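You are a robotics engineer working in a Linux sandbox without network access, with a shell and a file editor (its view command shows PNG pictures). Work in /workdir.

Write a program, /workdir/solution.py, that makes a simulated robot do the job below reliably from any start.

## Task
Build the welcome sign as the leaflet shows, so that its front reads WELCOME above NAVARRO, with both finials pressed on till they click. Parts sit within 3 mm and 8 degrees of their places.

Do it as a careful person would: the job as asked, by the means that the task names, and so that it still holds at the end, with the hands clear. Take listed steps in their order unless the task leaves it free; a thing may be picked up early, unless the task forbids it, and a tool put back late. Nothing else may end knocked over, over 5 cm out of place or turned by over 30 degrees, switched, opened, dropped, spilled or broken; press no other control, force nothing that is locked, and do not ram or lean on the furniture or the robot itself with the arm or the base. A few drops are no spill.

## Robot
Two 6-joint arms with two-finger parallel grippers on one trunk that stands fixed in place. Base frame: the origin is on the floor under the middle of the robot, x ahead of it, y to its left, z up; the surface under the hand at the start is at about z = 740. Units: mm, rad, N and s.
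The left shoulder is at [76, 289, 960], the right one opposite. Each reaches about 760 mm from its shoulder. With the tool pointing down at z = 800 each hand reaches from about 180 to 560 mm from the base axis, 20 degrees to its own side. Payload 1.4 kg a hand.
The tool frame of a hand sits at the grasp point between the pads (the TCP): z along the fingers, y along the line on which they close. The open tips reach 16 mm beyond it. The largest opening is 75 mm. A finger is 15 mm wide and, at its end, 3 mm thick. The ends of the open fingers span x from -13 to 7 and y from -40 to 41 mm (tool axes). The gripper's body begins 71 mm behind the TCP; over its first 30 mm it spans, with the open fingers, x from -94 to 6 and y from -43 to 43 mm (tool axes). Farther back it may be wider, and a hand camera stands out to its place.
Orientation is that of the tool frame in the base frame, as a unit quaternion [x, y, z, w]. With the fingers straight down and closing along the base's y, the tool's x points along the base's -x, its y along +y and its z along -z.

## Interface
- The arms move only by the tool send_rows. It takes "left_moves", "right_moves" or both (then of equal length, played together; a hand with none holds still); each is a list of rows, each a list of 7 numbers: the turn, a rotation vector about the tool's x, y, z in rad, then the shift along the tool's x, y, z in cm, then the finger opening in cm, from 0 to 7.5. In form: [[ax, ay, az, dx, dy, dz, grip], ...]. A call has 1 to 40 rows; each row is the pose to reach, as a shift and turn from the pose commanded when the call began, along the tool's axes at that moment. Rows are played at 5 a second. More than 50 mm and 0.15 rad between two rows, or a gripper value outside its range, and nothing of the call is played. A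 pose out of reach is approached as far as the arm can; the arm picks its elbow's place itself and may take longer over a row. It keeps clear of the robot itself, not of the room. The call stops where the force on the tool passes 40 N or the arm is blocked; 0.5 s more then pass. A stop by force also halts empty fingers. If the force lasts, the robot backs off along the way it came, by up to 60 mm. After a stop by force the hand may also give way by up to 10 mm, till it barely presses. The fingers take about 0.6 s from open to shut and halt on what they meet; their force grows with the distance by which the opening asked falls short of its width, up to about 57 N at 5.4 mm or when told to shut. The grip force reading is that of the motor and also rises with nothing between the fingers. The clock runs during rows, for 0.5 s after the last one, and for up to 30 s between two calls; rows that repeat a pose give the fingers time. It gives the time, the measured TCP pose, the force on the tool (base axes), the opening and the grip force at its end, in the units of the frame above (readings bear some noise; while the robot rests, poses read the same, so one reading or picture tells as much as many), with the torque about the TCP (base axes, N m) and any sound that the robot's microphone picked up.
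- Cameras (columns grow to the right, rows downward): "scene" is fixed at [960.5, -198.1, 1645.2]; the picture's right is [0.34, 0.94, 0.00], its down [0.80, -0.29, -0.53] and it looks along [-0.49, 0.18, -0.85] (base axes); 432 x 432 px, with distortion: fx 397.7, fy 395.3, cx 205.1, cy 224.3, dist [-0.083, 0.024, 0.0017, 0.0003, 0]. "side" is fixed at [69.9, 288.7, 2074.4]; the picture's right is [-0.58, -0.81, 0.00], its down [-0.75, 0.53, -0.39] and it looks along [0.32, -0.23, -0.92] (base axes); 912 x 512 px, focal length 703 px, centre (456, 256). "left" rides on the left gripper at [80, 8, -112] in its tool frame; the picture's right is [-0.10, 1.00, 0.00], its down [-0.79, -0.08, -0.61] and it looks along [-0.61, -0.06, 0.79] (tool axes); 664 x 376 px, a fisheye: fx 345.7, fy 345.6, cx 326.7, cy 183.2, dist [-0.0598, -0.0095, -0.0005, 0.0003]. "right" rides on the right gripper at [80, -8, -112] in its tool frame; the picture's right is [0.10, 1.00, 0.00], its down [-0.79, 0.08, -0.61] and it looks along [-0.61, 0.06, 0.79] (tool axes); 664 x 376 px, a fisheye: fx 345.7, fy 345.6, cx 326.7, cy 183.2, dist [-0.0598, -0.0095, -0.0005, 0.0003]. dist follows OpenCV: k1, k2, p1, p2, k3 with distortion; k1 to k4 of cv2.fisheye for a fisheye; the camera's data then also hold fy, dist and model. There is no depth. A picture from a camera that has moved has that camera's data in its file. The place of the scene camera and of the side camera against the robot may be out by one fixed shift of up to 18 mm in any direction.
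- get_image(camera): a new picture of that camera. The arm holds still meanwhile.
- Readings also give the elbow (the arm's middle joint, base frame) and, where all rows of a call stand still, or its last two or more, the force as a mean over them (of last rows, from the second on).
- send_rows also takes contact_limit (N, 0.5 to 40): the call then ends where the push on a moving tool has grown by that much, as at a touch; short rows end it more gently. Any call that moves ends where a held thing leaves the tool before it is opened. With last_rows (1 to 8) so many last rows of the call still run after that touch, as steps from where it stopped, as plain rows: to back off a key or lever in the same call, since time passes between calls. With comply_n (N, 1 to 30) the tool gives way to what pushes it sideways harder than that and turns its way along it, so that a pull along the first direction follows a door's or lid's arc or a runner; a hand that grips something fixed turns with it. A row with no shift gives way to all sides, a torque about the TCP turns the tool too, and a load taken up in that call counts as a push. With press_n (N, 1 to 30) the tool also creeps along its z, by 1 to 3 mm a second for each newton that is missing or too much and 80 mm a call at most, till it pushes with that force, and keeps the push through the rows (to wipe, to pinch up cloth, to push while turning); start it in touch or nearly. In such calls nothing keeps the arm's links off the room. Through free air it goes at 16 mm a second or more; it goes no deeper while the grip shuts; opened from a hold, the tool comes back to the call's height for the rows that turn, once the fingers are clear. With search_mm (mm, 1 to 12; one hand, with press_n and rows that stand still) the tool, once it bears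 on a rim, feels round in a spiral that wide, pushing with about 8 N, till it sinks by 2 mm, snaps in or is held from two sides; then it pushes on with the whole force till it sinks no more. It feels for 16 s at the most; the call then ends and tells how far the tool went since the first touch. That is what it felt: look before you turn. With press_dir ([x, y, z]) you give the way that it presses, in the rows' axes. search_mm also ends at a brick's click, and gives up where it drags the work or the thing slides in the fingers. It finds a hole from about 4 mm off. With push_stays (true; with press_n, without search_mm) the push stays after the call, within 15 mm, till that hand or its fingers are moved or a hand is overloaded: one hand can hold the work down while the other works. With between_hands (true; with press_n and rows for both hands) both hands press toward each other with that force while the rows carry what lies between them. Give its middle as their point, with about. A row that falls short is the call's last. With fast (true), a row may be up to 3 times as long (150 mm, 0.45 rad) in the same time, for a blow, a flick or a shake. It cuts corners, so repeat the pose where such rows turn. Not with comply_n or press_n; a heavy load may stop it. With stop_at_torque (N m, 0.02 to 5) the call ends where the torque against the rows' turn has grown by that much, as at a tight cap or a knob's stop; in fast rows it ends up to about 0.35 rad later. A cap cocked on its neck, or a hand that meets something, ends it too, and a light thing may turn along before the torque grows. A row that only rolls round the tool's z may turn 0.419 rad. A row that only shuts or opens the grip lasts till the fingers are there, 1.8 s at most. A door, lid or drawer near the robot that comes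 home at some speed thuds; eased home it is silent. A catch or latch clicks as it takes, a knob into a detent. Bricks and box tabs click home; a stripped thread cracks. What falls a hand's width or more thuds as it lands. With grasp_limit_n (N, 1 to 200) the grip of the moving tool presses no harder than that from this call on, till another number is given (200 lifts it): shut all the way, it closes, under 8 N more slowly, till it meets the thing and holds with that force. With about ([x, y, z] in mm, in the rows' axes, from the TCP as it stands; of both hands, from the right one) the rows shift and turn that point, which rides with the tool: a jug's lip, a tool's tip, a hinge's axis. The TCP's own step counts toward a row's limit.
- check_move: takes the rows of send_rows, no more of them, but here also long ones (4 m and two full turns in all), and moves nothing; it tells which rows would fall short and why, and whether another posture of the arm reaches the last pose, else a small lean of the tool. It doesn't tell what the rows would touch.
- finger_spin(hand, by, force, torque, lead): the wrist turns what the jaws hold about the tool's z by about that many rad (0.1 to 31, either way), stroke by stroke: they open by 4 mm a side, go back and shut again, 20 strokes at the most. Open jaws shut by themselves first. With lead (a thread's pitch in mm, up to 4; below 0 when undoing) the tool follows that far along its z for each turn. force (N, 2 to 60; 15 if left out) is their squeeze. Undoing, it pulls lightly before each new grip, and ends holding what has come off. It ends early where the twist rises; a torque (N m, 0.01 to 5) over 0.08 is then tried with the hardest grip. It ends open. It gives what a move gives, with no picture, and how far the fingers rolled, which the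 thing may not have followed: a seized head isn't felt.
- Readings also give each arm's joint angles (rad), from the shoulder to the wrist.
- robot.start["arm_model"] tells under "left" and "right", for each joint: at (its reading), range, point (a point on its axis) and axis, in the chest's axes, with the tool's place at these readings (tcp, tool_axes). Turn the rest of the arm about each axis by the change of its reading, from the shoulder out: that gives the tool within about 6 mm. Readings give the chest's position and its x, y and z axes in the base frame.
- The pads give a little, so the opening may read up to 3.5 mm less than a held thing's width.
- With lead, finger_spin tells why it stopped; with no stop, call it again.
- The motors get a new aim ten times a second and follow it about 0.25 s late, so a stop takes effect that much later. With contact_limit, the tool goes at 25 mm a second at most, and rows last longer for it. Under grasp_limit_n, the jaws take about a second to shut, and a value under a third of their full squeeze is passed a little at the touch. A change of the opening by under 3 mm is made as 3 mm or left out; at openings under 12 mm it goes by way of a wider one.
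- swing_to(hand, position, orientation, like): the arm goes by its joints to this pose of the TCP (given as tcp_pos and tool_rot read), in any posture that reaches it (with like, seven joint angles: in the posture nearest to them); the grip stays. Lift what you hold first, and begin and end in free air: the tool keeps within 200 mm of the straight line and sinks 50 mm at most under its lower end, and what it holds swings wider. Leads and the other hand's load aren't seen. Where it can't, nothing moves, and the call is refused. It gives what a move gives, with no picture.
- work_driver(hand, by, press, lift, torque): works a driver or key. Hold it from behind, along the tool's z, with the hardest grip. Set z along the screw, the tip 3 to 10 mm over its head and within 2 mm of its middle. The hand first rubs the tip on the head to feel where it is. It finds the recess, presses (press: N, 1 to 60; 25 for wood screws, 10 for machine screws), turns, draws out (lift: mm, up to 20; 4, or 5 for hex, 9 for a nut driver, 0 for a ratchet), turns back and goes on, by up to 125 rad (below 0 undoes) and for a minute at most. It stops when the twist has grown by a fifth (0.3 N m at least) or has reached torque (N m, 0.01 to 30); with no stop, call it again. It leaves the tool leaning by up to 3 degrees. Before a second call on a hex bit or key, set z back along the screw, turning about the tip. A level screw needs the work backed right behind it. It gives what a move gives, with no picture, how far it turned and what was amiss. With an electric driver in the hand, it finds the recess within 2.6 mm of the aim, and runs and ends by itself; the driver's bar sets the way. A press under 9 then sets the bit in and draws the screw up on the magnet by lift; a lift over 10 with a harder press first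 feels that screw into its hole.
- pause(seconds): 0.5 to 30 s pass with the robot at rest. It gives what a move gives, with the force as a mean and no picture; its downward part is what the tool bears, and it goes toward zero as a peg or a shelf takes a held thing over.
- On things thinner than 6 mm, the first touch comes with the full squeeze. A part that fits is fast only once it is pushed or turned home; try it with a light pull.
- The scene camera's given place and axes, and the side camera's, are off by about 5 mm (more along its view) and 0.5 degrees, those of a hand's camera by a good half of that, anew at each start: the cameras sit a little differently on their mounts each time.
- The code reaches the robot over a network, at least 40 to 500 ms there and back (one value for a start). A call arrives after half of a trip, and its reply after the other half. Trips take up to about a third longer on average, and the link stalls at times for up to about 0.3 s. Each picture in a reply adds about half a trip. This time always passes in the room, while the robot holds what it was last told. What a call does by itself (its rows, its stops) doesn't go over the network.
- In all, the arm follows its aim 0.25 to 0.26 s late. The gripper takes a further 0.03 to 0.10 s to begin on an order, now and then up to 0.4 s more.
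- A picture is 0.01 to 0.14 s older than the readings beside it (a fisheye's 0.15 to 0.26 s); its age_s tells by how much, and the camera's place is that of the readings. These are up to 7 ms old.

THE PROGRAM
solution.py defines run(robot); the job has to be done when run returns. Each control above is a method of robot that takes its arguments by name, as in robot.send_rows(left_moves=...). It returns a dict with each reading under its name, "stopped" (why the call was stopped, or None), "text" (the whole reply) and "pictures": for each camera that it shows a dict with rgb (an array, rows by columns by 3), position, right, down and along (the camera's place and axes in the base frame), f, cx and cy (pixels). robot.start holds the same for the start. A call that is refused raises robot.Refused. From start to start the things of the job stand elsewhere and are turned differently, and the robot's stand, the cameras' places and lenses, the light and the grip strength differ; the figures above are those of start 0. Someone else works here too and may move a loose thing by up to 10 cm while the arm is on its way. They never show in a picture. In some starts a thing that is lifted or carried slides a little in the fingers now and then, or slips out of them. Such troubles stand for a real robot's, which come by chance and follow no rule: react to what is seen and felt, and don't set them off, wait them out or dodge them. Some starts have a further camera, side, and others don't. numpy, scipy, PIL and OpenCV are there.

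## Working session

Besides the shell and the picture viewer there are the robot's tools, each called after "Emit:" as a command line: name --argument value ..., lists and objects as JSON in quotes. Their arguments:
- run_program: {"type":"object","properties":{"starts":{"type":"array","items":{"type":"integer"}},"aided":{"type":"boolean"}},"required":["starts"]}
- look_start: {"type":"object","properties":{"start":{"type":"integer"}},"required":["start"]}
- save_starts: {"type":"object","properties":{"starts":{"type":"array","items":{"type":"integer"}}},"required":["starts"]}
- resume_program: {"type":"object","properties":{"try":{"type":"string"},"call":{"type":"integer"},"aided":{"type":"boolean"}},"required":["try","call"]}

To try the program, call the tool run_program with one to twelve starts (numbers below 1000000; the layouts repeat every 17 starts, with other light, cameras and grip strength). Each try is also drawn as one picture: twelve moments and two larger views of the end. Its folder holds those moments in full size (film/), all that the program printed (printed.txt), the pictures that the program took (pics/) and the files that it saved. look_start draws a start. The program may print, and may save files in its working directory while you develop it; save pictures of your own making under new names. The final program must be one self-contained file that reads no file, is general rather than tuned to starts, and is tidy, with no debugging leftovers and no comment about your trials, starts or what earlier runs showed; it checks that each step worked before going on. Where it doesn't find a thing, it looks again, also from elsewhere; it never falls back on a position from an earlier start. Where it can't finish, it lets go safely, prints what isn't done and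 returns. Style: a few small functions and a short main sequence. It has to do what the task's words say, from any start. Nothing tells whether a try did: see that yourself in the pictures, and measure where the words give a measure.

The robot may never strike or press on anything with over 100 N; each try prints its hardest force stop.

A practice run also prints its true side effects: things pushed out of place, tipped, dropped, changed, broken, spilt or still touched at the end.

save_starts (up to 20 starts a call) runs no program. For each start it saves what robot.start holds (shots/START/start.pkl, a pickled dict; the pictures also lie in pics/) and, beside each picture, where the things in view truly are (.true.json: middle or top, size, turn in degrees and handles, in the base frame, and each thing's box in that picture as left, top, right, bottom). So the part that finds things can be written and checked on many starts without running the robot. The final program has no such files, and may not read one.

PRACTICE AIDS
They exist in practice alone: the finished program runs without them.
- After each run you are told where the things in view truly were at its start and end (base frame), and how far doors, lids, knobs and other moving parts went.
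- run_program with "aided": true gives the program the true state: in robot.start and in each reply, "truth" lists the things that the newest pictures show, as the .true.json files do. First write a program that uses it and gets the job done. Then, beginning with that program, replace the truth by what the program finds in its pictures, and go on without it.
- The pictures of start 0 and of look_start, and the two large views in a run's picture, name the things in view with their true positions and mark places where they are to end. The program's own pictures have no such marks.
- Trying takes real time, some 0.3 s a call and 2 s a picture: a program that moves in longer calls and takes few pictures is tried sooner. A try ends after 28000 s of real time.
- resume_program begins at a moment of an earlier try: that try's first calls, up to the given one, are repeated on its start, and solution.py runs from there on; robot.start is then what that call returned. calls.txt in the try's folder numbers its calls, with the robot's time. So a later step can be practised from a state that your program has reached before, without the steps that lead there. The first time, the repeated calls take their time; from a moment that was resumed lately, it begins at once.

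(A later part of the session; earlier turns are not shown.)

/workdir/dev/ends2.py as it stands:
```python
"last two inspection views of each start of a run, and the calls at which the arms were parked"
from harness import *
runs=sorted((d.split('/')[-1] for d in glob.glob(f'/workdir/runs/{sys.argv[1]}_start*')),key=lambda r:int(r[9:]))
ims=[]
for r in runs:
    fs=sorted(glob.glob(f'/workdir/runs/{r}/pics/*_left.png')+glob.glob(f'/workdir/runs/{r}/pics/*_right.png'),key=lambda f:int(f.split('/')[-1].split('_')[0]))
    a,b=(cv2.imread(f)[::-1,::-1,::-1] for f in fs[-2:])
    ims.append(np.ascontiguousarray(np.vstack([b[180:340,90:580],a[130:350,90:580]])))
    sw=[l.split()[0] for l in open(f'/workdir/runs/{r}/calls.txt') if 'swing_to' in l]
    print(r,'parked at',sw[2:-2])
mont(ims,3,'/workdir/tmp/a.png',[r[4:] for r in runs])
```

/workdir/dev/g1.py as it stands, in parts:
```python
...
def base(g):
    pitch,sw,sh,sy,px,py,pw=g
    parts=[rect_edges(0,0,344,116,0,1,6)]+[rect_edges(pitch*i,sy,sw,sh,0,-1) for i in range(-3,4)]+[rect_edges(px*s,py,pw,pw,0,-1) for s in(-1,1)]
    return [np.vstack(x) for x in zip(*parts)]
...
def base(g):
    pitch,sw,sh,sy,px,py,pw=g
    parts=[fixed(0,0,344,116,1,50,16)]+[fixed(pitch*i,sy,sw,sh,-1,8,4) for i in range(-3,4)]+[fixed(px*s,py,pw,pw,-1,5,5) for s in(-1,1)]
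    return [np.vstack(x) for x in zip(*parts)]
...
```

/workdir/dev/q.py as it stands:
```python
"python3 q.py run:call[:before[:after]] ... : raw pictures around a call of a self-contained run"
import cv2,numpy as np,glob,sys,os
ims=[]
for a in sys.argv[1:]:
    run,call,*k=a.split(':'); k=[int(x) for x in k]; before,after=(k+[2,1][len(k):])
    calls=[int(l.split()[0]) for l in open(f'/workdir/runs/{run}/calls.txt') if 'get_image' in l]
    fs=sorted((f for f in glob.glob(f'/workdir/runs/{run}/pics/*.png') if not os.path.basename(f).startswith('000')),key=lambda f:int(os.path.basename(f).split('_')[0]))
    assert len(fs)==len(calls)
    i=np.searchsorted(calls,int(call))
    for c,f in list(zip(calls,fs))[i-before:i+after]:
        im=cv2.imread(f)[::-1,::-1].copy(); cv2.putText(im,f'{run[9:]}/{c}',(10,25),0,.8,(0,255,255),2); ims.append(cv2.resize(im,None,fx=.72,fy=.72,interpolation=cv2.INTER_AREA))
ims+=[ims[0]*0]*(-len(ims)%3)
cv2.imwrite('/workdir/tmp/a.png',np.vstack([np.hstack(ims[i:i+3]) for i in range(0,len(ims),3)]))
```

View /workdir/tmp/a.png

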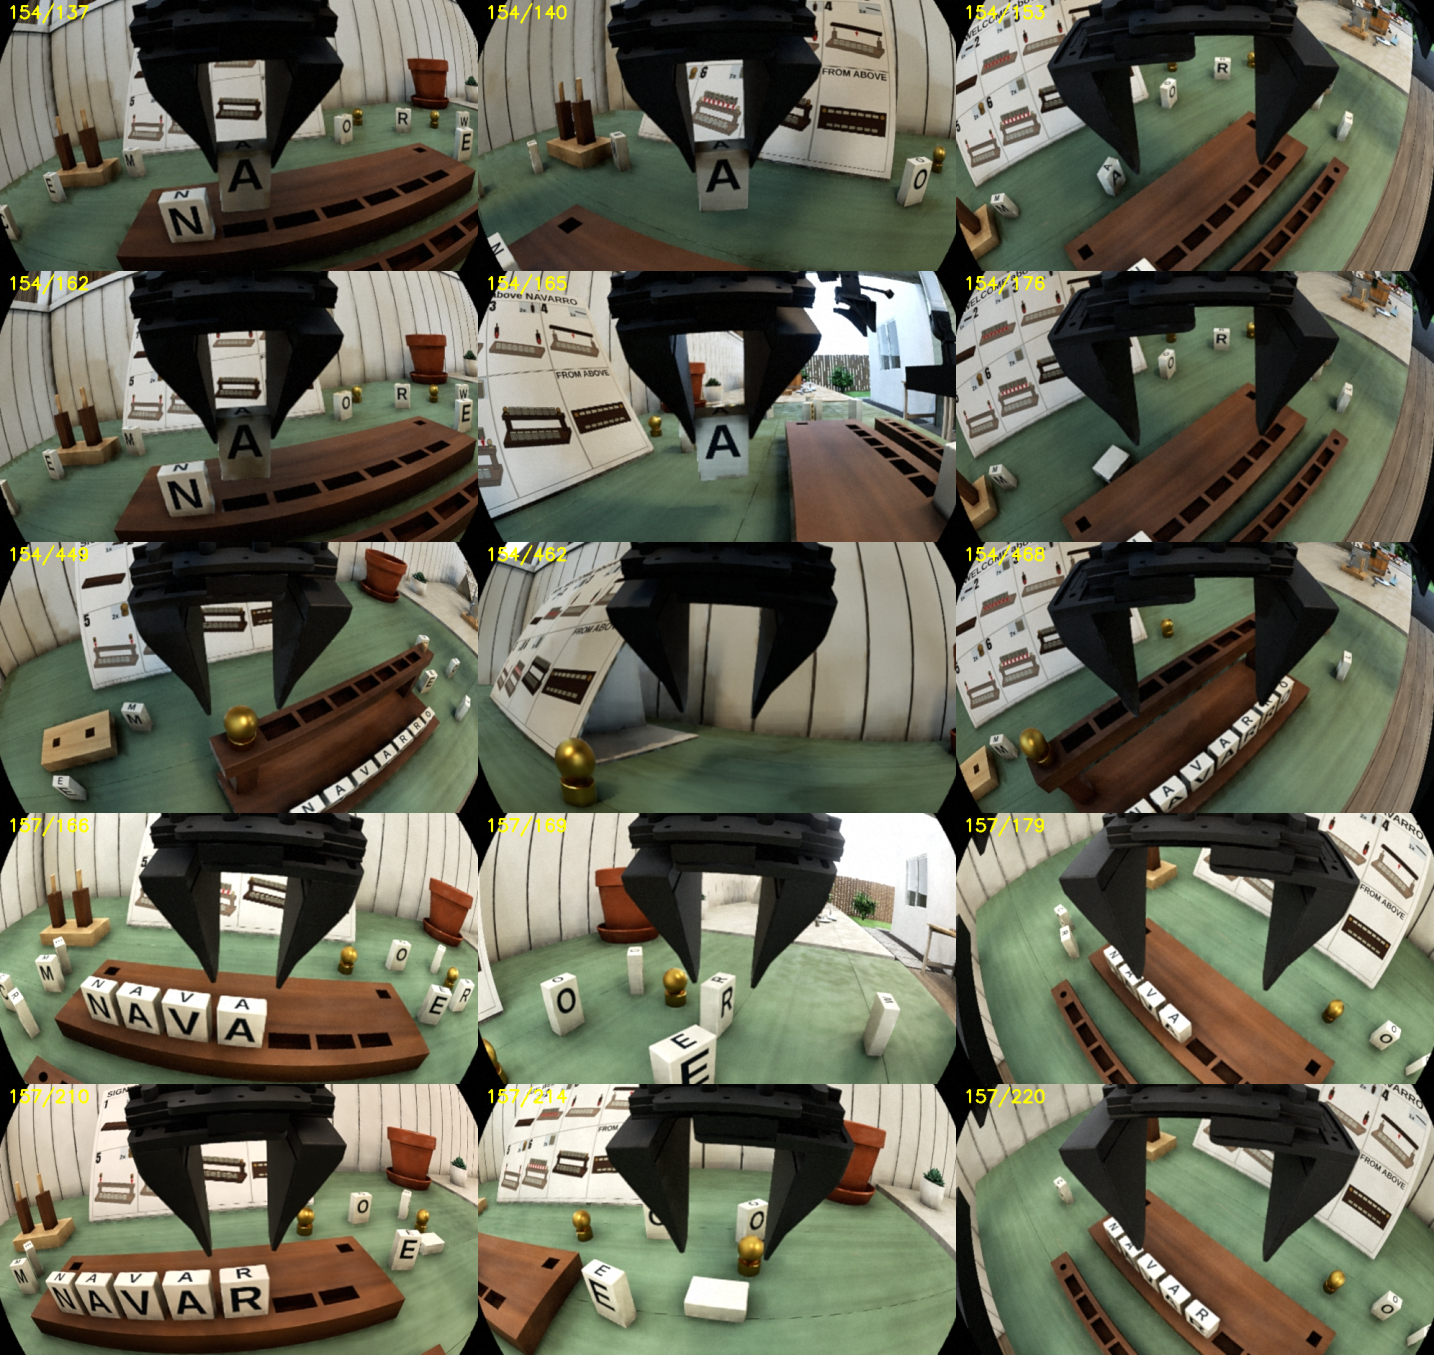

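Emit:
run_program --starts '[158,159,160,161,162,163,164,165,166]'

```text
start 158: the program ran to its end; ended at 1592 s after 635 calls; force stops 0; side effects: none; picture: runs/058_start158/film.png
truly, at the start (base frame, mm): sign base middle [559.0, 114.0, 753.0], turned -92.0 degrees; sign post middle [758.0, 407.0, 808.0], turned -61.0 degrees; sign post middle [792.0, 346.0, 808.0], turned -61.0 degrees; letter rail middle [418.0, 37.0, 751.0], turned -74.0 degrees; letter block middle [529.0, -286.0, 763.0], turned -56.0 degrees; letter block middle [611.0, 392.0, 763.0], turned -78.0 degrees; letter block middle [531.0, -341.0, 763.0], turned -105.0 degrees; letter block middle [469.0, 286.0, 763.0], turned -94.0 degrees; letter block middle [532.0, -153.0, 763.0], turned -78.0 degrees; letter block middle [663.0, 295.0, 763.0], turned -75.0 degrees; letter block middle [443.0, -182.0, 763.0], turned -103.0 degrees; letter block middle [452.0, 422.0, 763.0], turned -90.0 degrees; letter block middle [450.0, -237.0, 763.0], turned -76.0 degrees; letter block middle [480.0, 476.0, 763.0], turned -81.0 degrees; letter block middle [444.0, 363.0, 763.0], turned -85.0 degrees; letter block middle [654.0, -155.0, 763.0], turned -126.0 degrees
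truly, at the end (base frame, mm): sign base middle [443.0, 44.0, 753.0], turned -90.0 degrees; sign post middle [476.0, -106.0, 808.0], turned 180.0 degrees; sign post middle [477.0, 194.0, 808.0], turned -90.0 degrees; letter rail middle [476.0, 44.0, 843.0], turned -90.0 degrees; letter block middle [477.0, 158.0, 865.0], turned -90.0 degrees; letter block middle [477.0, 120.0, 865.0], turned -90.0 degrees; letter block middle [476.0, 83.0, 865.0], turned -90.0 degrees; letter block middle [477.0, 45.0, 865.0], turned -90.0 degrees; letter block middle [409.0, -70.0, 777.0], turned -90.0 degrees; letter block middle [476.0, -31.0, 865.0], turned -90.0 degrees; letter block middle [476.0, -70.0, 865.0], turned -90.0 degrees; letter block middle [409.0, 158.0, 777.0], turned -91.0 degrees; letter block middle [409.0, 44.0, 777.0], turned -92.0 degrees; letter block middle [409.0, 82.0, 777.0], turned -90.0 degrees; letter block middle [409.0, 120.0, 777.0], turned -92.0 degrees; letter block middle [409.0, -32.0, 777.0], turned -90.0 degrees
The sign is built.

start 159: the program ran to its end; ended at 1439 s after 606 calls; force stops 0; side effects: none; picture: runs/058_start159/film.png
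truly, at the start (base frame, mm): sign base middle [534.0, 100.0, 753.0], turned -80.0 degrees; sign post middle [706.0, 401.0, 808.0], turned -65.0 degrees; sign post middle [735.0, 338.0, 808.0], turned -65.0 degrees; letter rail middle [369.0, 12.0, 751.0], turned -95.0 degrees; letter block middle [606.0, -282.0, 763.0], turned -58.0 degrees; letter block middle [598.0, 350.0, 763.0], turned -59.0 degrees; letter block middle [476.0, -289.0, 763.0], turned -82.0 degrees; letter block middle [301.0, 385.0, 763.0], turned -101.0 degrees; letter block middle [482.0, -133.0, 763.0], turned -80.0 degrees; letter block middle [539.0, 326.0, 763.0], turned -53.0 degrees; letter block middle [565.0, -184.0, 763.0], turned -102.0 degrees; letter block middle [601.0, 458.0, 763.0], turned -124.0 degrees; letter block middle [432.0, -264.0, 763.0], turned -96.0 degrees; letter block middle [444.0, 486.0, 763.0], turned -63.0 degrees; letter block middle [510.0, 385.0, 763.0], turned -105.0 degrees; letter block middle [566.0, -116.0, 763.0], turned -120.0 degrees
truly, at the end (base frame, mm): sign base middle [451.0, 82.0, 753.0], turned -89.0 degrees; sign post middle [481.0, 232.0, 808.0], turned -179.0 degrees; sign post middle [488.0, -67.0, 808.0], turned -179.0 degrees; letter rail middle [484.0, 83.0, 843.0], turned -89.0 degrees; letter block middle [481.0, 197.0, 865.0], turned -89.0 degrees; letter block middle [482.0, 159.0, 865.0], turned -89.0 degrees; letter block middle [483.0, 121.0, 865.0], turned -89.0 degrees; letter block middle [485.0, 83.0, 865.0], turned -89.0 degrees; letter block middle [420.0, -34.0, 777.0], turned -89.0 degrees; letter block middle [487.0, 7.0, 865.0], turned -89.0 degrees; letter block middle [487.0, -31.0, 865.0], turned -89.0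 degrees; letter block middle [414.0, 195.0, 777.0], turned -88.0 degrees; letter block middle [417.0, 81.0, 777.0], turned -90.0 degrees; letter block middle [416.0, 119.0, 777.0], turned -89.0 degrees; letter block middle [415.0, 157.0, 777.0], turned -89.0 degrees; letter block middle [419.0, 5.0, 777.0], turned -90.0 degrees
The sign is built.

start 160: the program ran to its end; ended at 1232 s after 513 calls; force stops 0; side effects: none; picture: runs/058_start160/film.png
truly, at the start (base frame, mm): sign base middle [555.0, 49.0, 753.0], turned -107.0 degrees; sign post middle [593.0, 404.0, 808.0], turned -94.0 degrees; sign post middle [589.0, 334.0, 808.0], turned -94.0 degrees; letter rail middle [382.0, 17.0, 751.0], turned -88.0 degrees; letter block middle [480.0, -305.0, 763.0], turned -60.0 degrees; letter block middle [486.0, 386.0, 763.0], turned -100.0 degrees; letter block middle [454.0, -386.0, 763.0], turned -94.0 degrees; letter block middle [381.0, 317.0, 763.0], turned -67.0 degrees; letter block middle [558.0, -180.0, 763.0], turned -92.0 degrees; letter block middle [483.0, 267.0, 763.0], turned -97.0 degrees; letter block middle [402.0, -239.0, 763.0], turned -92.0 degrees; letter block middle [482.0, 476.0, 763.0], turned -93.0 degrees; letter block middle [562.0, -304.0, 763.0], turned -76.0 degrees; letter block middle [435.0, 385.0, 763.0], turned -122.0 degrees; letter block middle [520.0, 291.0, 763.0], turned -94.0 degrees; letter block middle [468.0, -209.0, 763.0], turned -102.0 degrees
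truly, at the end (base frame, mm): sign base middle [442.0, 12.0, 753.0], turned -87.0 degrees; sign post middle [469.0, 163.0, 808.0], turned -87.0 degrees; sign post middle [482.0, -136.0, 808.0], turned -177.0 degrees; letter rail middle [476.0, 14.0, 843.0], turned -87.0 degrees; letter block middle [470.0, 128.0, 865.0], turned -88.0 degrees; letter block middle [472.0, 90.0, 865.0], turned -89.0 degrees; letter block middle [474.0, 52.0, 865.0], turned -89.0 degrees; letter block middle [476.0, 14.0, 865.0], turned -87.0 degrees; letter block middle [413.0, -104.0, 777.0], turned -87.0 degrees; letter block middle [479.0, -62.0, 865.0], turned -88.0 degrees; letter block middle [481.0, -100.0, 865.0], turned -87.0 degrees; letter block middle [403.0, 124.0, 777.0], turned -87.0 degrees; letter block middle [408.0, 11.0, 777.0], turned -89.0 degrees; letter block middle [406.0, 49.0, 777.0], turned -87.0 degrees; letter block middle [404.0, 86.0, 777.0], turned -88.0 degrees; letter block middle [411.0, -65.0, 777.0], turned -89.0 degrees
The sign is built.

start 161: the program ran to its end; ended at 1310 s after 553 calls; force stops 0; side effects: none; picture: runs/058_start161/film.png
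truly, at the start (base frame, mm): sign base middle [602.0, 49.0, 753.0], turned -80.0 degrees; sign post middle [642.0, 396.0, 808.0], turned -94.0 degrees; sign post middle [638.0, 326.0, 808.0], turned -94.0 degrees; letter rail middle [446.0, 10.0, 751.0], turned -100.0 degrees; letter block middle [571.0, -325.0, 763.0], turned -126.0 degrees; letter block middle [548.0, 403.0, 763.0], turned -79.0 degrees; letter block middle [406.0, -228.0, 763.0], turned -62.0 degrees; letter block middle [489.0, 360.0, 763.0], turned -107.0 degrees; letter block middle [553.0, -198.0, 763.0], turned -122.0 degrees; letter block middle [532.0, 266.0, 763.0], turned -79.0 degrees; letter block middle [485.0, -226.0, 763.0], turned -126.0 degrees; letter block middle [438.0, 464.0, 763.0], turned -59.0 degrees; letter block middle [476.0, -301.0, 763.0], turned -78.0 degrees; letter block middle [434.0, 331.0, 763.0], turned -64.0 degrees; letter block middle [552.0, 342.0, 763.0], turned -92.0 degrees; letter block middle [615.0, -184.0, 763.0], turned -80.0 degrees
truly, at the end (base frame, mm): sign base middle [454.0, 9.0, 753.0], turned -88.0 degrees; sign post middle [484.0, 159.0, 808.0], turned -178.0 degrees; sign post middle [492.0, -141.0, 808.0], turned -178.0 degrees; letter rail middle [488.0, 10.0, 843.0], turned -88.0 degrees; letter block middle [485.0, 124.0, 865.0], turned -88.0 degrees; letter block middle [486.0, 86.0, 865.0], turned -88.0 degrees; letter block middle [487.0, 48.0, 865.0], turned -89.0 degrees; letter block middle [488.0, 10.0, 865.0], turned -88.0 degrees; letter block middle [424.0, -107.0, 777.0], turned -88.0 degrees; letter block middle [490.0, -66.0, 865.0], turned -88.0 degrees; letter block middle [492.0, -104.0, 865.0], turned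 -88.0 degrees; letter block middle [417.0, 122.0, 777.0], turned -90.0 degrees; letter block middle [420.0, 8.0, 777.0], turned -90.0 degrees; letter block middle [419.0, 46.0, 777.0], turned -89.0 degrees; letter block middle [418.0, 84.0, 777.0], turned -89.0 degrees; letter block middle [423.0, -68.0, 777.0], turned -89.0 degrees
The sign is built.

start 162: the program ran to its end; ended at 1487 s after 550 calls; force stops 0; side effects: none; picture: runs/058_start162/film.png
truly, at the start (base frame, mm): sign base middle [567.0, 38.0, 753.0], turned -74.0 degrees; sign post middle [617.0, 367.0, 808.0], turned -97.0 degrees; sign post middle [608.0, 298.0, 808.0], turned -97.0 degrees; letter rail middle [367.0, 99.0, 751.0], turned -85.0 degrees; letter block middle [499.0, -323.0, 763.0], turned -124.0 degrees; letter block middle [477.0, 429.0, 763.0], turned -103.0 degrees; letter block middle [375.0, -282.0, 763.0], turned -105.0 degrees; letter block middle [358.0, 351.0, 763.0], turned -123.0 degrees; letter block middle [482.0, -203.0, 763.0], turned -111.0 degrees; letter block middle [495.0, 253.0, 763.0], turned -100.0 degrees; letter block middle [561.0, -199.0, 763.0], turned -112.0 degrees; letter block middle [541.0, 422.0, 763.0], turned -106.0 degrees; letter block middle [436.0, -329.0, 763.0], turned -112.0 degrees; letter block middle [419.0, 444.0, 763.0], turned -105.0 degrees; letter block middle [447.0, 371.0, 763.0], turned -121.0 degrees; letter block middle [410.0, -212.0, 763.0], turned -101.0 degrees
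truly, at the end (base frame, mm): sign base middle [484.0, 8.0, 753.0], turned -89.0 degrees; sign post middle [514.0, 159.0, 808.0], turned -89.0 degrees; sign post middle [522.0, -142.0, 808.0], turned 91.0 degrees; letter rail middle [518.0, 9.0, 843.0], turned -89.0 degrees; letter block middle [515.0, 123.0, 865.0], turned -89.0 degrees; letter block middle [516.0, 85.0, 865.0], turned -89.0 degrees; letter block middle [517.0, 47.0, 865.0], turned -89.0 degrees; letter block middle [518.0, 9.0, 865.0], turned -89.0 degrees; letter block middle [453.0, -108.0, 777.0], turned -89.0 degrees; letter block middle [520.0, -67.0, 865.0], turned -89.0 degrees; letter block middle [521.0, -105.0, 865.0], turned -89.0 degrees; letter block middle [448.0, 121.0, 777.0], turned -90.0 degrees; letter block middle [450.0, 7.0, 777.0], turned -90.0 degrees; letter block middle [450.0, 45.0, 777.0], turned -89.0 degrees; letter block middle [449.0, 83.0, 777.0], turned -90.0 degrees; letter block middle [453.0, -69.0, 777.0], turned -88.0 degrees
The sign is built.

start 163: the program ran to its end; ended at 1420 s after 590 calls; force stops 0; side effects: none; picture: runs/058_start163/film.png
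truly, at the start (base frame, mm): sign base middle [525.0, 108.0, 753.0], turned -99.0 degrees; sign post middle [614.0, 427.0, 808.0], turned -97.0 degrees; sign post middle [606.0, 357.0, 808.0], turned -97.0 degrees; letter rail middle [391.0, -3.0, 751.0], turned -92.0 degrees; letter block middle [569.0, -246.0, 763.0], turned -56.0 degrees; letter block middle [473.0, 453.0, 763.0], turned -88.0 degrees; letter block middle [469.0, -316.0, 763.0], turned -118.0 degrees; letter block middle [355.0, 366.0, 763.0], turned -116.0 degrees; letter block middle [618.0, -111.0, 763.0], turned -115.0 degrees; letter block middle [404.0, 262.0, 763.0], turned -123.0 degrees; letter block middle [553.0, -146.0, 763.0], turned -68.0 degrees; letter block middle [525.0, 509.0, 763.0], turned -108.0 degrees; letter block middle [492.0, -118.0, 763.0], turned -78.0 degrees; letter block middle [324.0, 435.0, 763.0], turned -62.0 degrees; letter block middle [522.0, 325.0, 763.0], turned -77.0 degrees; letter block middle [524.0, -249.0, 763.0], turned -110.0 degrees
truly, at the end (base frame, mm): sign base middle [448.0, 23.0, 753.0], turned -88.0 degrees; sign post middle [476.0, 174.0, 808.0], turned -178.0 degrees; sign post middle [489.0, -126.0, 808.0], turned -178.0 degrees; letter rail middle [482.0, 24.0, 843.0], turned -87.0 degrees; letter block middle [477.0, 138.0, 865.0], turned -88.0 degrees; letter block middle [479.0, 100.0, 865.0], turned -87.0 degrees; letter block middle [481.0, 62.0, 865.0], turned -88.0 degrees; letter block middle [482.0, 24.0, 865.0], turned -87.0 degrees; letter block middle [419.0, -92.0, 777.0], turned -87.0 degrees; letter block middle [485.0, -52.0, 865.0], turned -88.0 degrees; letter block middle [487.0, -90.0, 865.0], turned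 -86.0 degrees; letter block middle [410.0, 135.0, 777.0], turned -89.0 degrees; letter block middle [414.0, 21.0, 777.0], turned -89.0 degrees; letter block middle [413.0, 59.0, 777.0], turned -88.0 degrees; letter block middle [411.0, 97.0, 777.0], turned -89.0 degrees; letter block middle [418.0, -54.0, 777.0], turned -88.0 degrees
The sign is built.

start 164: the program ran to its end; ended at 1558 s after 630 calls; force stops 0; side effects: none; picture: runs/058_start164/film.png
truly, at the start (base frame, mm): sign base middle [474.0, -74.0, 753.0], turned -89.0 degrees; sign post middle [690.0, 257.0, 808.0], turned -101.0 degrees; sign post middle [676.0, 188.0, 808.0], turned -101.0 degrees; letter rail middle [331.0, -89.0, 751.0], turned -100.0 degrees; letter block middle [527.0, -355.0, 763.0], turned -67.0 degrees; letter block middle [347.0, 294.0, 763.0], turned -63.0 degrees; letter block middle [389.0, -457.0, 763.0], turned -109.0 degrees; letter block middle [396.0, 262.0, 763.0], turned -113.0 degrees; letter block middle [581.0, -193.0, 763.0], turned -110.0 degrees; letter block middle [571.0, 160.0, 763.0], turned -93.0 degrees; letter block middle [294.0, -297.0, 763.0], turned -68.0 degrees; letter block middle [475.0, 355.0, 763.0], turned -79.0 degrees; letter block middle [416.0, -403.0, 763.0], turned -119.0 degrees; letter block middle [353.0, 235.0, 763.0], turned -98.0 degrees; letter block middle [396.0, 133.0, 763.0], turned -117.0 degrees; letter block middle [430.0, -337.0, 763.0], turned -56.0 degrees
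truly, at the end (base frame, mm): sign base middle [470.0, -75.0, 753.0], turned -89.0 degrees; sign post middle [502.0, 75.0, 808.0], turned -89.0 degrees; sign post middle [505.0, -225.0, 808.0], turned -179.0 degrees; letter rail middle [503.0, -74.0, 843.0], turned -90.0 degrees; letter block middle [502.0, 40.0, 865.0], turned -89.0 degrees; letter block middle [503.0, 2.0, 865.0], turned -90.0 degrees; letter block middle [503.0, -36.0, 865.0], turned -90.0 degrees; letter block middle [503.0, -74.0, 865.0], turned -90.0 degrees; letter block middle [437.0, -190.0, 777.0], turned -89.0 degrees; letter block middle [504.0, -150.0, 865.0], turned -90.0 degrees; letter block middle [505.0, -188.0, 865.0], turned -89.0 degrees; letter block middle [435.0, 39.0, 777.0], turned -89.0 degrees; letter block middle [436.0, -75.0, 777.0], turned -90.0 degrees; letter block middle [436.0, -37.0, 777.0], turned -91.0 degrees; letter block middle [435.0, 1.0, 777.0], turned -91.0 degrees; letter block middle [437.0, -151.0, 777.0], turned -90.0 degrees
The sign is built.

start 165: the program ran to its end; ended at 1367 s after 546 calls; force stops 0; side effects: none; picture: runs/058_start165/film.png
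truly, at the start (base frame, mm): sign base middle [573.0, -14.0, 753.0], turned -74.0 degrees; sign post middle [623.0, 353.0, 808.0], turned -104.0 degrees; sign post middle [606.0, 285.0, 808.0], turned -104.0 degrees; letter rail middle [378.0, -53.0, 751.0], turned -101.0 degrees; letter block middle [644.0, -240.0, 763.0], turned -82.0 degrees; letter block middle [477.0, 372.0, 763.0], turned -81.0 degrees; letter block middle [563.0, -446.0, 763.0], turned -94.0 degrees; letter block middle [578.0, 205.0, 763.0], turned -72.0 degrees; letter block middle [496.0, -230.0, 763.0], turned -91.0 degrees; letter block middle [528.0, 199.0, 763.0], turned -89.0 degrees; letter block middle [443.0, -259.0, 763.0], turned -112.0 degrees; letter block middle [429.0, 326.0, 763.0], turned -90.0 degrees; letter block middle [431.0, -381.0, 763.0], turned -55.0 degrees; letter block middle [355.0, 336.0, 763.0], turned -69.0 degrees; letter block middle [419.0, 193.0, 763.0], turned -110.0 degrees; letter block middle [393.0, -262.0, 763.0], turned -124.0 degrees
truly, at the end (base frame, mm): sign base middle [442.0, -26.0, 753.0], turned -90.0 degrees; sign post middle [475.0, 124.0, 808.0], turned -180.0 degrees; sign post middle [477.0, -176.0, 808.0], turned -179.0 degrees; letter rail middle [476.0, -26.0, 843.0], turned -90.0 degrees; letter block middle [475.0, 88.0, 865.0], turned -90.0 degrees; letter block middle [475.0, 50.0, 865.0], turned -90.0 degrees; letter block middle [475.0, 12.0, 865.0], turned -90.0 degrees; letter block middle [476.0, -26.0, 865.0], turned -90.0 degrees; letter block middle [409.0, -141.0, 777.0], turned -90.0 degrees; letter block middle [476.0, -101.0, 865.0], turned -90.0 degrees; letter block middle [476.0, -140.0, 865.0],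 turned -90.0 degrees; letter block middle [407.0, 88.0, 777.0], turned -91.0 degrees; letter block middle [408.0, -26.0, 777.0], turned -91.0 degrees; letter block middle [408.0, 12.0, 777.0], turned -90.0 degrees; letter block middle [407.0, 50.0, 777.0], turned -91.0 degrees; letter block middle [409.0, -102.0, 777.0], turned -90.0 degrees
The sign is built.

start 166: the program ran to its end; ended at 1330 s after 532 calls; force stops 0; side effects: none; picture: runs/058_start166/film.png
truly, at the start (base frame, mm): sign base middle [493.0, 96.0, 753.0], turned -90.0 degrees; sign post middle [647.0, 456.0, 808.0], turned -106.0 degrees; sign post middle [627.0, 388.0, 808.0], turned -106.0 degrees; letter rail middle [394.0, 7.0, 751.0], turned -90.0 degrees; letter block middle [620.0, -277.0, 763.0], turned -87.0 degrees; letter block middle [480.0, 340.0, 763.0], turned -95.0 degrees; letter block middle [384.0, -241.0, 763.0], turned -113.0 degrees; letter block middle [329.0, 332.0, 763.0], turned -114.0 degrees; letter block middle [542.0, -117.0, 763.0], turned -125.0 degrees; letter block middle [623.0, 262.0, 763.0], turned -71.0 degrees; letter block middle [464.0, -146.0, 763.0], turned -126.0 degrees; letter block middle [501.0, 446.0, 763.0], turned -123.0 degrees; letter block middle [435.0, -245.0, 763.0], turned -71.0 degrees; letter block middle [431.0, 414.0, 763.0], turned -60.0 degrees; letter block middle [525.0, 332.0, 763.0], turned -78.0 degrees; letter block middle [646.0, -225.0, 763.0], turned -94.0 degrees
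truly, at the end (base frame, mm): sign base middle [491.0, 96.0, 753.0], turned -91.0 degrees; sign post middle [526.0, 245.0, 808.0], turned 179.0 degrees; sign post middle [523.0, -55.0, 808.0], turned 89.0 degrees; letter rail middle [524.0, 96.0, 843.0], turned -91.0 degrees; letter block middle [526.0, 210.0, 865.0], turned -91.0 degrees; letter block middle [525.0, 172.0, 865.0], turned -92.0 degrees; letter block middle [525.0, 134.0, 865.0], turned -90.0 degrees; letter block middle [525.0, 96.0, 865.0], turned -91.0 degrees; letter block middle [455.0, -18.0, 777.0], turned -90.0 degrees; letter block middle [524.0, 20.0, 865.0], turned -91.0 degrees; letter block middle [523.0, -19.0, 865.0], turned -91.0 degrees; letter block middle [458.0, 210.0, 777.0], turned -92.0 degrees; letter block middle [456.0, 96.0, 777.0], turned -92.0 degrees; letter block middle [457.0, 134.0, 777.0], turned -91.0 degrees; letter block middle [458.0, 172.0, 777.0], turned -91.0 degrees; letter block middle [456.0, 20.0, 777.0], turned -91.0 degrees
The sign is built.
```

```bash
cd /workdir; cmp solution.py tmp/final_057.py && echo same; cd dev; python3 ends2.py 058; cat ../runs/058_start*/printed.txt
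```

```text
same
058_start158 parked at ['103', '105', '287', '289', '419', '421']
058_start159 parked at ['374', '376']
058_start160 parked at []
058_start161 parked at []
058_start162 parked at ['307', '309']
058_start163 parked at []
058_start164 parked at ['141', '143', '284', '286']
058_start165 parked at []
058_start166 parked at []
The sign is built.
The sign is built.
The sign is built.
The sign is built.
The sign is built.
The sign is built.
The sign is built.
The sign is built.
The sign is built.
```

View /workdir/tmp/a.png

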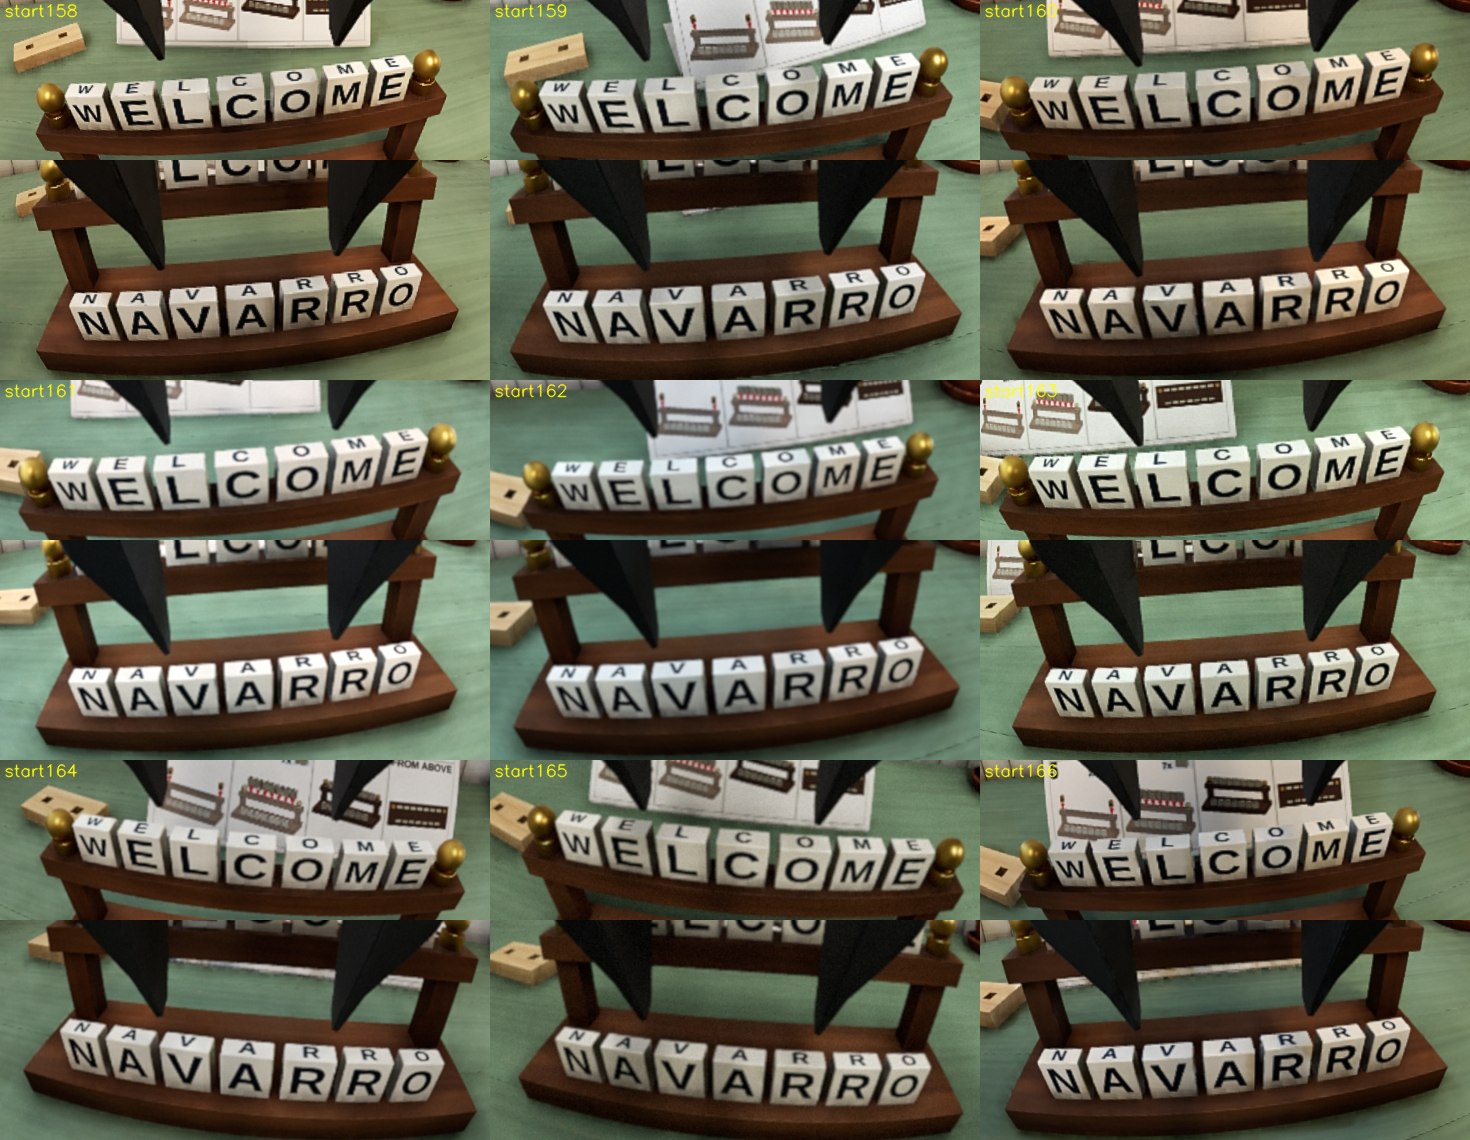

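```bash
cd /workdir/dev; python3 q.py 058_start158:103:2:1 058_start158:287:2:1 058_start158:419:2:1 058_start159:374:2:1; cp ../tmp/a.png ../tmp/rec1.png; python3 q.py 058_start162:307:2:1 058_start164:141:2:1 058_start164:284:2:1; cp ../tmp/a.png ../tmp/rec2.png
cat > /tmp/m.py <<'E'
import numpy as np
# base(x,y,turn); posts; rail; 12 letters as printed by the run
D={
158:[(443,44,-90),(476,-106),(477,194),(476,44),(477,158),(477,120),(476,83),(477,45),(409,-70),(476,-31),(476,-70),(409,158),(409,44),(409,82),(409,120),(409,-32)],
159:[(451,82,-89),(481,232),(488,-67),(484,83),(481,197),(482,159),(483,121),(485,83),(420,-34),(487,7),(487,-31),(414,195),(417,81),(416,119),(415,157),(419,5)],
160:[(442,12,-87),(469,163),(482,-136),(476,14),(470,128),(472,90),(474,52),(476,14),(413,-104),(479,-62),(481,-100),(403,124),(408,11),(406,49),(404,86),(411,-65)],
161:[(454,9,-88),(484,159),(492,-141),(488,10),(485,124),(486,86),(487,48),(488,10),(424,-107),(490,-66),(492,-104),(417,122),(420,8),(419,46),(418,84),(423,-68)],
162:[(484,8,-89),(514,159),(522,-142),(518,9),(515,123),(516,85),(517,47),(518,9),(453,-108),(520,-67),(521,-105),(448,121),(450,7),(450,45),(449,83),(453,-69)],
163:[(448,23,-88),(476,174),(489,-126),(482,24),(477,138),(479,100),(481,62),(482,24),(419,-92),(485,-52),(487,-90),(410,135),(414,21),(413,59),(411,97),(418,-54)],
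164:[(470,-75,-89),(502,75),(505,-225),(503,-74),(502,40),(503,2),(503,-36),(503,-74),(437,-190),(504,-150),(505,-188),(435,39),(436,-75),(436,-37),(435,1),(437,-151)],
165:[(442,-26,-90),(475,124),(477,-176),(476,-26),(475,88),(475,50),(475,12),(476,-26),(409,-141),(476,-101),(476,-140),(407,88),(408,-26),(408,12),(407,50),(409,-102)],
166:[(491,96,-91),(526,245),(523,-55),(524,96),(526,210),(525,172),(525,134),(525,96),(455,-18),(524,20),(523,-19),(458,210),(456,96),(457,134),(458,172),(456,20)]}
S=np.array([(34,150),(34,-150)]+[(s*34,38*k) for s in(1,-1) for k in range(-3,4)],float)
for n,d in D.items():
    best=9
    for da in np.linspace(-.5,.5,11):
        a=np.radians(d[0][2]+90+da);R=np.array([[np.cos(a),-np.sin(a)],[np.sin(a),np.cos(a)]])
        P=(np.array(d[1:])-d[0][:2])@R
        best=min(best,np.linalg.norm(P[:,None]-S,axis=2).min(1).max())
    print(n,round(best,1))
E
python3 /tmp/m.py; grep -n -i "click" ../solution.py; python3 unused.py 2>&1 | tail -3; grep -nE "open\(|truth|imwrite|pickle|np\.load" ../solution.py; wc -l ../solution.py; tail -60 ../solution.py
```

```text
158 1.4
159 1.1
160 1.0
161 1.2
162 1.1
163 0.9
164 1.2
165 0.9
166 1.1
1948:    """Grips a finial on its pin with the nearer arm, which is the stiffer, and presses ever harder till it clicks."""
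1958:        finial.pressed = "snap" in arm.heard or "click" in arm.heard
1964:        raise Trouble("the finial did not click")
arg edges eye
124 2140
[(35, '__init__'), (26, 'advance'), (25, 'survey'), (23, 'calibrate_joints'), (22, 'travel'), (22, 'take'), (22, 'find_again'), (21, 'search'), (21, 'put_down'), (21, '__init__')]
2140 ../solution.py
    """Frees the hands after a step that went wrong. A part that is still gripped is set down on the table."""
    for arm in scene.arms:
        if arm.held is scene.base:
            arm.held = scene.base.put(scene.base.pose)
        if arm.held and arm.opening < EMPTY:
            scene.forget(arm.held)
        if arm.held:
            arm.move(shift(z=30) @ arm.goal, 12)
            put_down(scene, arm, place_for_held(scene, arm))
        if arm.grip == 0 or scene.room_for_hand(arm, arm.goal, arm.opening) < 10:
            open_and_rise(arm)


def park(scene):
    """Empties both hands and takes them away from the sign."""
    free_hands(scene)
    for arm in scene.arms:
        travel(scene, arm, arm.rest)
        arm.anchor()


def assemble(scene):
    """Works through the steps. After one that went wrong, the arms are parked and the base is located anew."""
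    troubles, shaken = 0, False
    while not scene.finished:
        try:
            if shaken:
                park(scene)
                locate_base(scene, look_at(scene, scene.nearer_arm(scene.base.middle), [scene.base.middle]))
            shaken = False
            survey(scene)
            advance(scene)
            scene.tried.clear()
        except Trouble as trouble:
            troubles, shaken = troubles + 1, True
            if troubles > PATIENCE:
                raise Stuck(trouble) from trouble


def clear_away(scene):
    """Leaves the hands empty and clear of the sign, however the job has ended."""
    for _ in range(3):
        with contextlib.suppress(Trouble):
            return park(scene)


def run(robot):
    arms = [Arm(robot, "left", 1), Arm(robot, "right", -1)]
    try:
        scene = Scene(arms, calibrate(arms))
    except Stuck as reason:
        return print(f"The sign is not begun: {reason}.")
    try:
        assemble(scene)
        print("The sign is built.")
    except Exception as reason:  # whatever ends the job early, what is left of it is reported
        left = [f"{shape.name} {letter}".strip() for shape, letter, _, _ in steps_left(scene)]
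        print(f"The sign is not done: {reason}. Still to be put in: {', '.join(left) or 'nothing'}.")
    finally:
        clear_away(scene)
```

View /workdir/tmp/rec1.png

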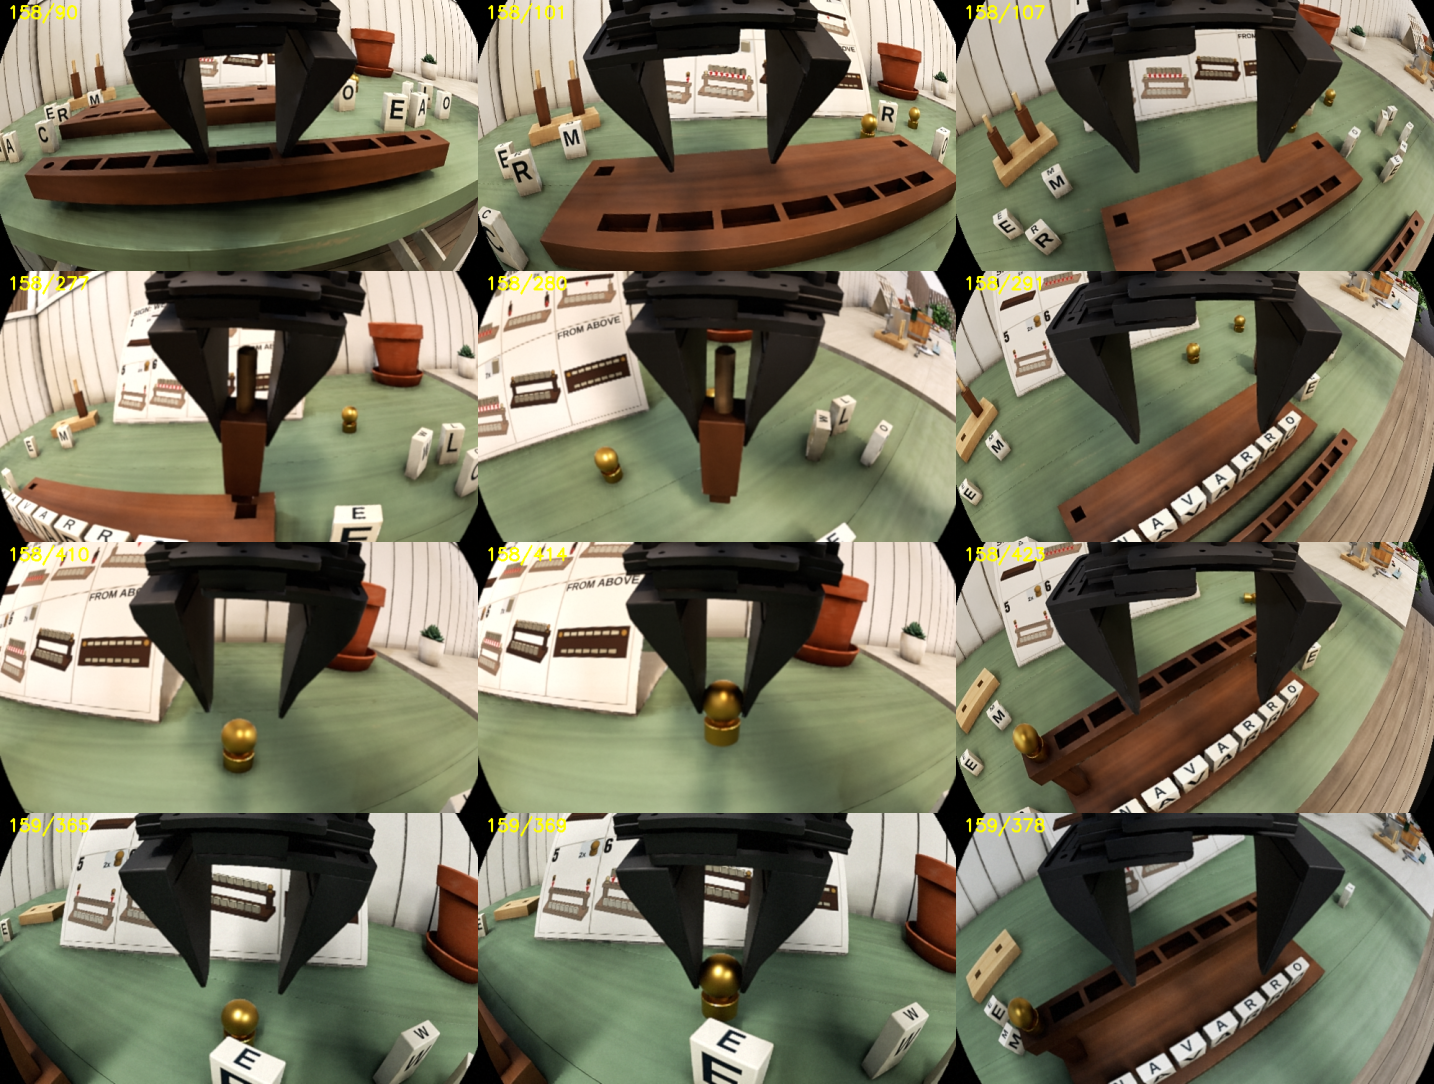

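View /workdir/tmp/rec2.png

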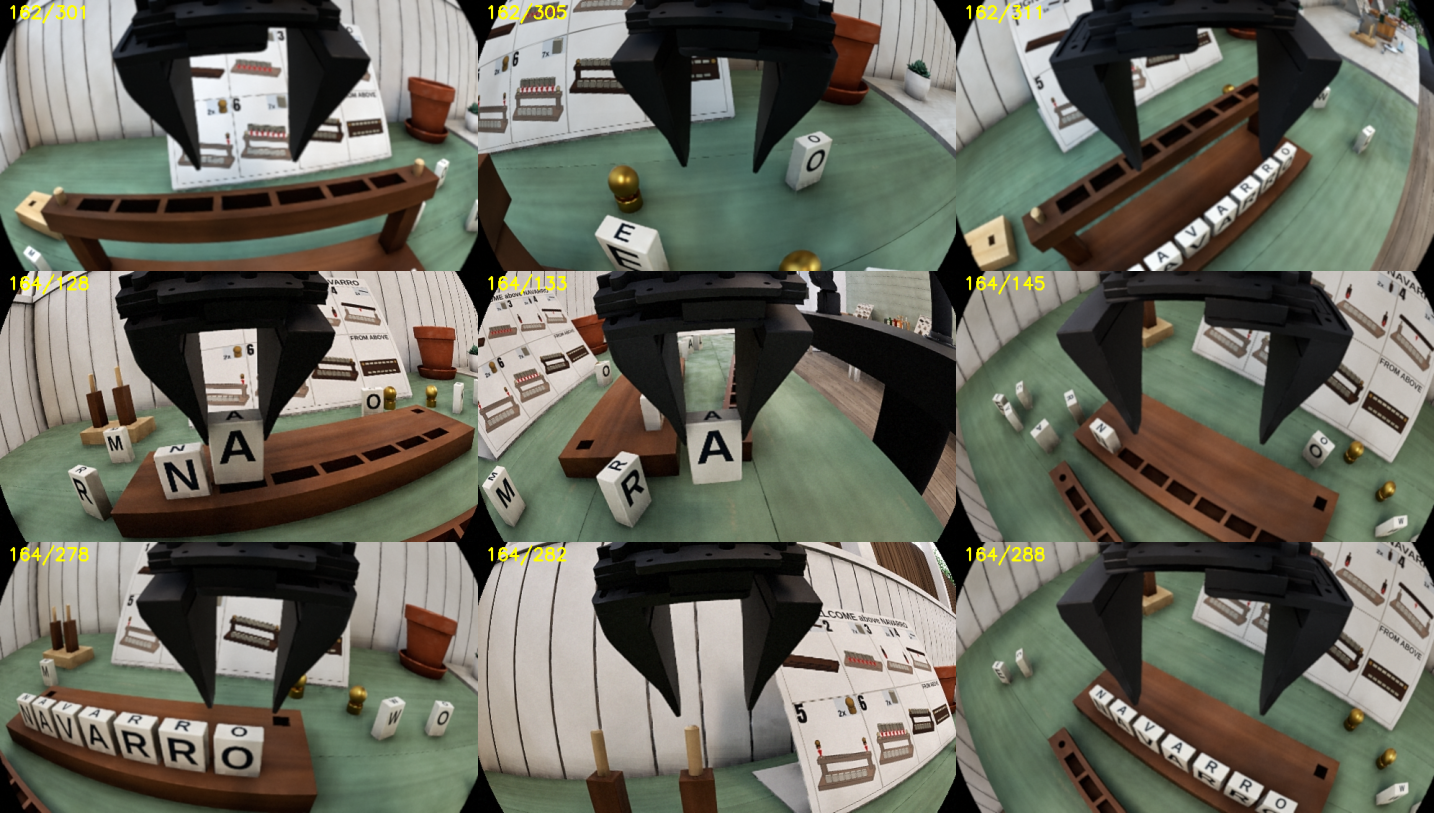

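```bash
cd /workdir/dev; python3 q.py 058_start158:424:0:6 058_start159:379:0:6 057_start157:180:0:3; sed -n 412,424p ../runs/058_start158/calls.txt; sed -n 367,378p ../runs/058_start159/calls.txt; sed -n 1945,1968p ../solution.py
```

```text
412 1014.0 s send_rows
413 1015.8 s send_rows
414 1016.1 s get_image
415 1018.8 s send_rows
416 1020.4 s send_rows
417 1022.6 s send_rows
418 1023.9 s send_rows
419 1024.9 s swing_to
420 1029.7 s send_rows
421 1030.7 s swing_to
422 1034.5 s send_rows
423 1034.9 s get_image
424 1040.3 s send_rows
367 838.8 s send_rows
368 840.4 s send_rows
369 840.5 s get_image
370 843.3 s send_rows
371 844.8 s send_rows
372 846.8 s send_rows
373 847.9 s send_rows
374 848.7 s swing_to
375 853.2 s send_rows
376 854.0 s swing_to
377 857.5 s send_rows
378 857.6 s get_image


def press_home(scene, finial):
    """Grips a finial on its pin with the nearer arm, which is the stiffer, and presses ever harder till it clicks."""
    arm, rail, local = scene.nearer_arm(finial.middle), finial.host, finial.local
    start = shift(*finial.pose[:3, 3]) @ turn(z=bearing(arm, finial.middle) - 90)
    holds = [Hold(aim((0, 0, BALL_Z + 1), 90, lean), 24, 0) for lean in range(8, 41, 3)]
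    hold = max(holds, key=lambda hold: arm.ease(start @ hold.grip, hover_over(FINIAL, start, start @ hold.grip)))
    take(scene, arm, finial, hold, start)
    grip, arm.heard, arm.held = arm.pose, "", None
    finial.put(rail.pose @ local, rail)
    for force in (12, 20, 26, 31, 35, 39):
        arm.feel((grip, force * DOWN, 4), shake=0.4, calm=3)
        finial.pressed = "snap" in arm.heard or "click" in arm.heard
        if finial.pressed:
            break
    arm.feel((grip, NO_FORCE, 6), shake=0.4, calm=3)
    open_and_rise(arm)
    if not finial.pressed:
        raise Trouble("the finial did not click")


def press_down(scene, block, x):
    """Presses with the shut fingers on a block's top, at x from its middle."""
```

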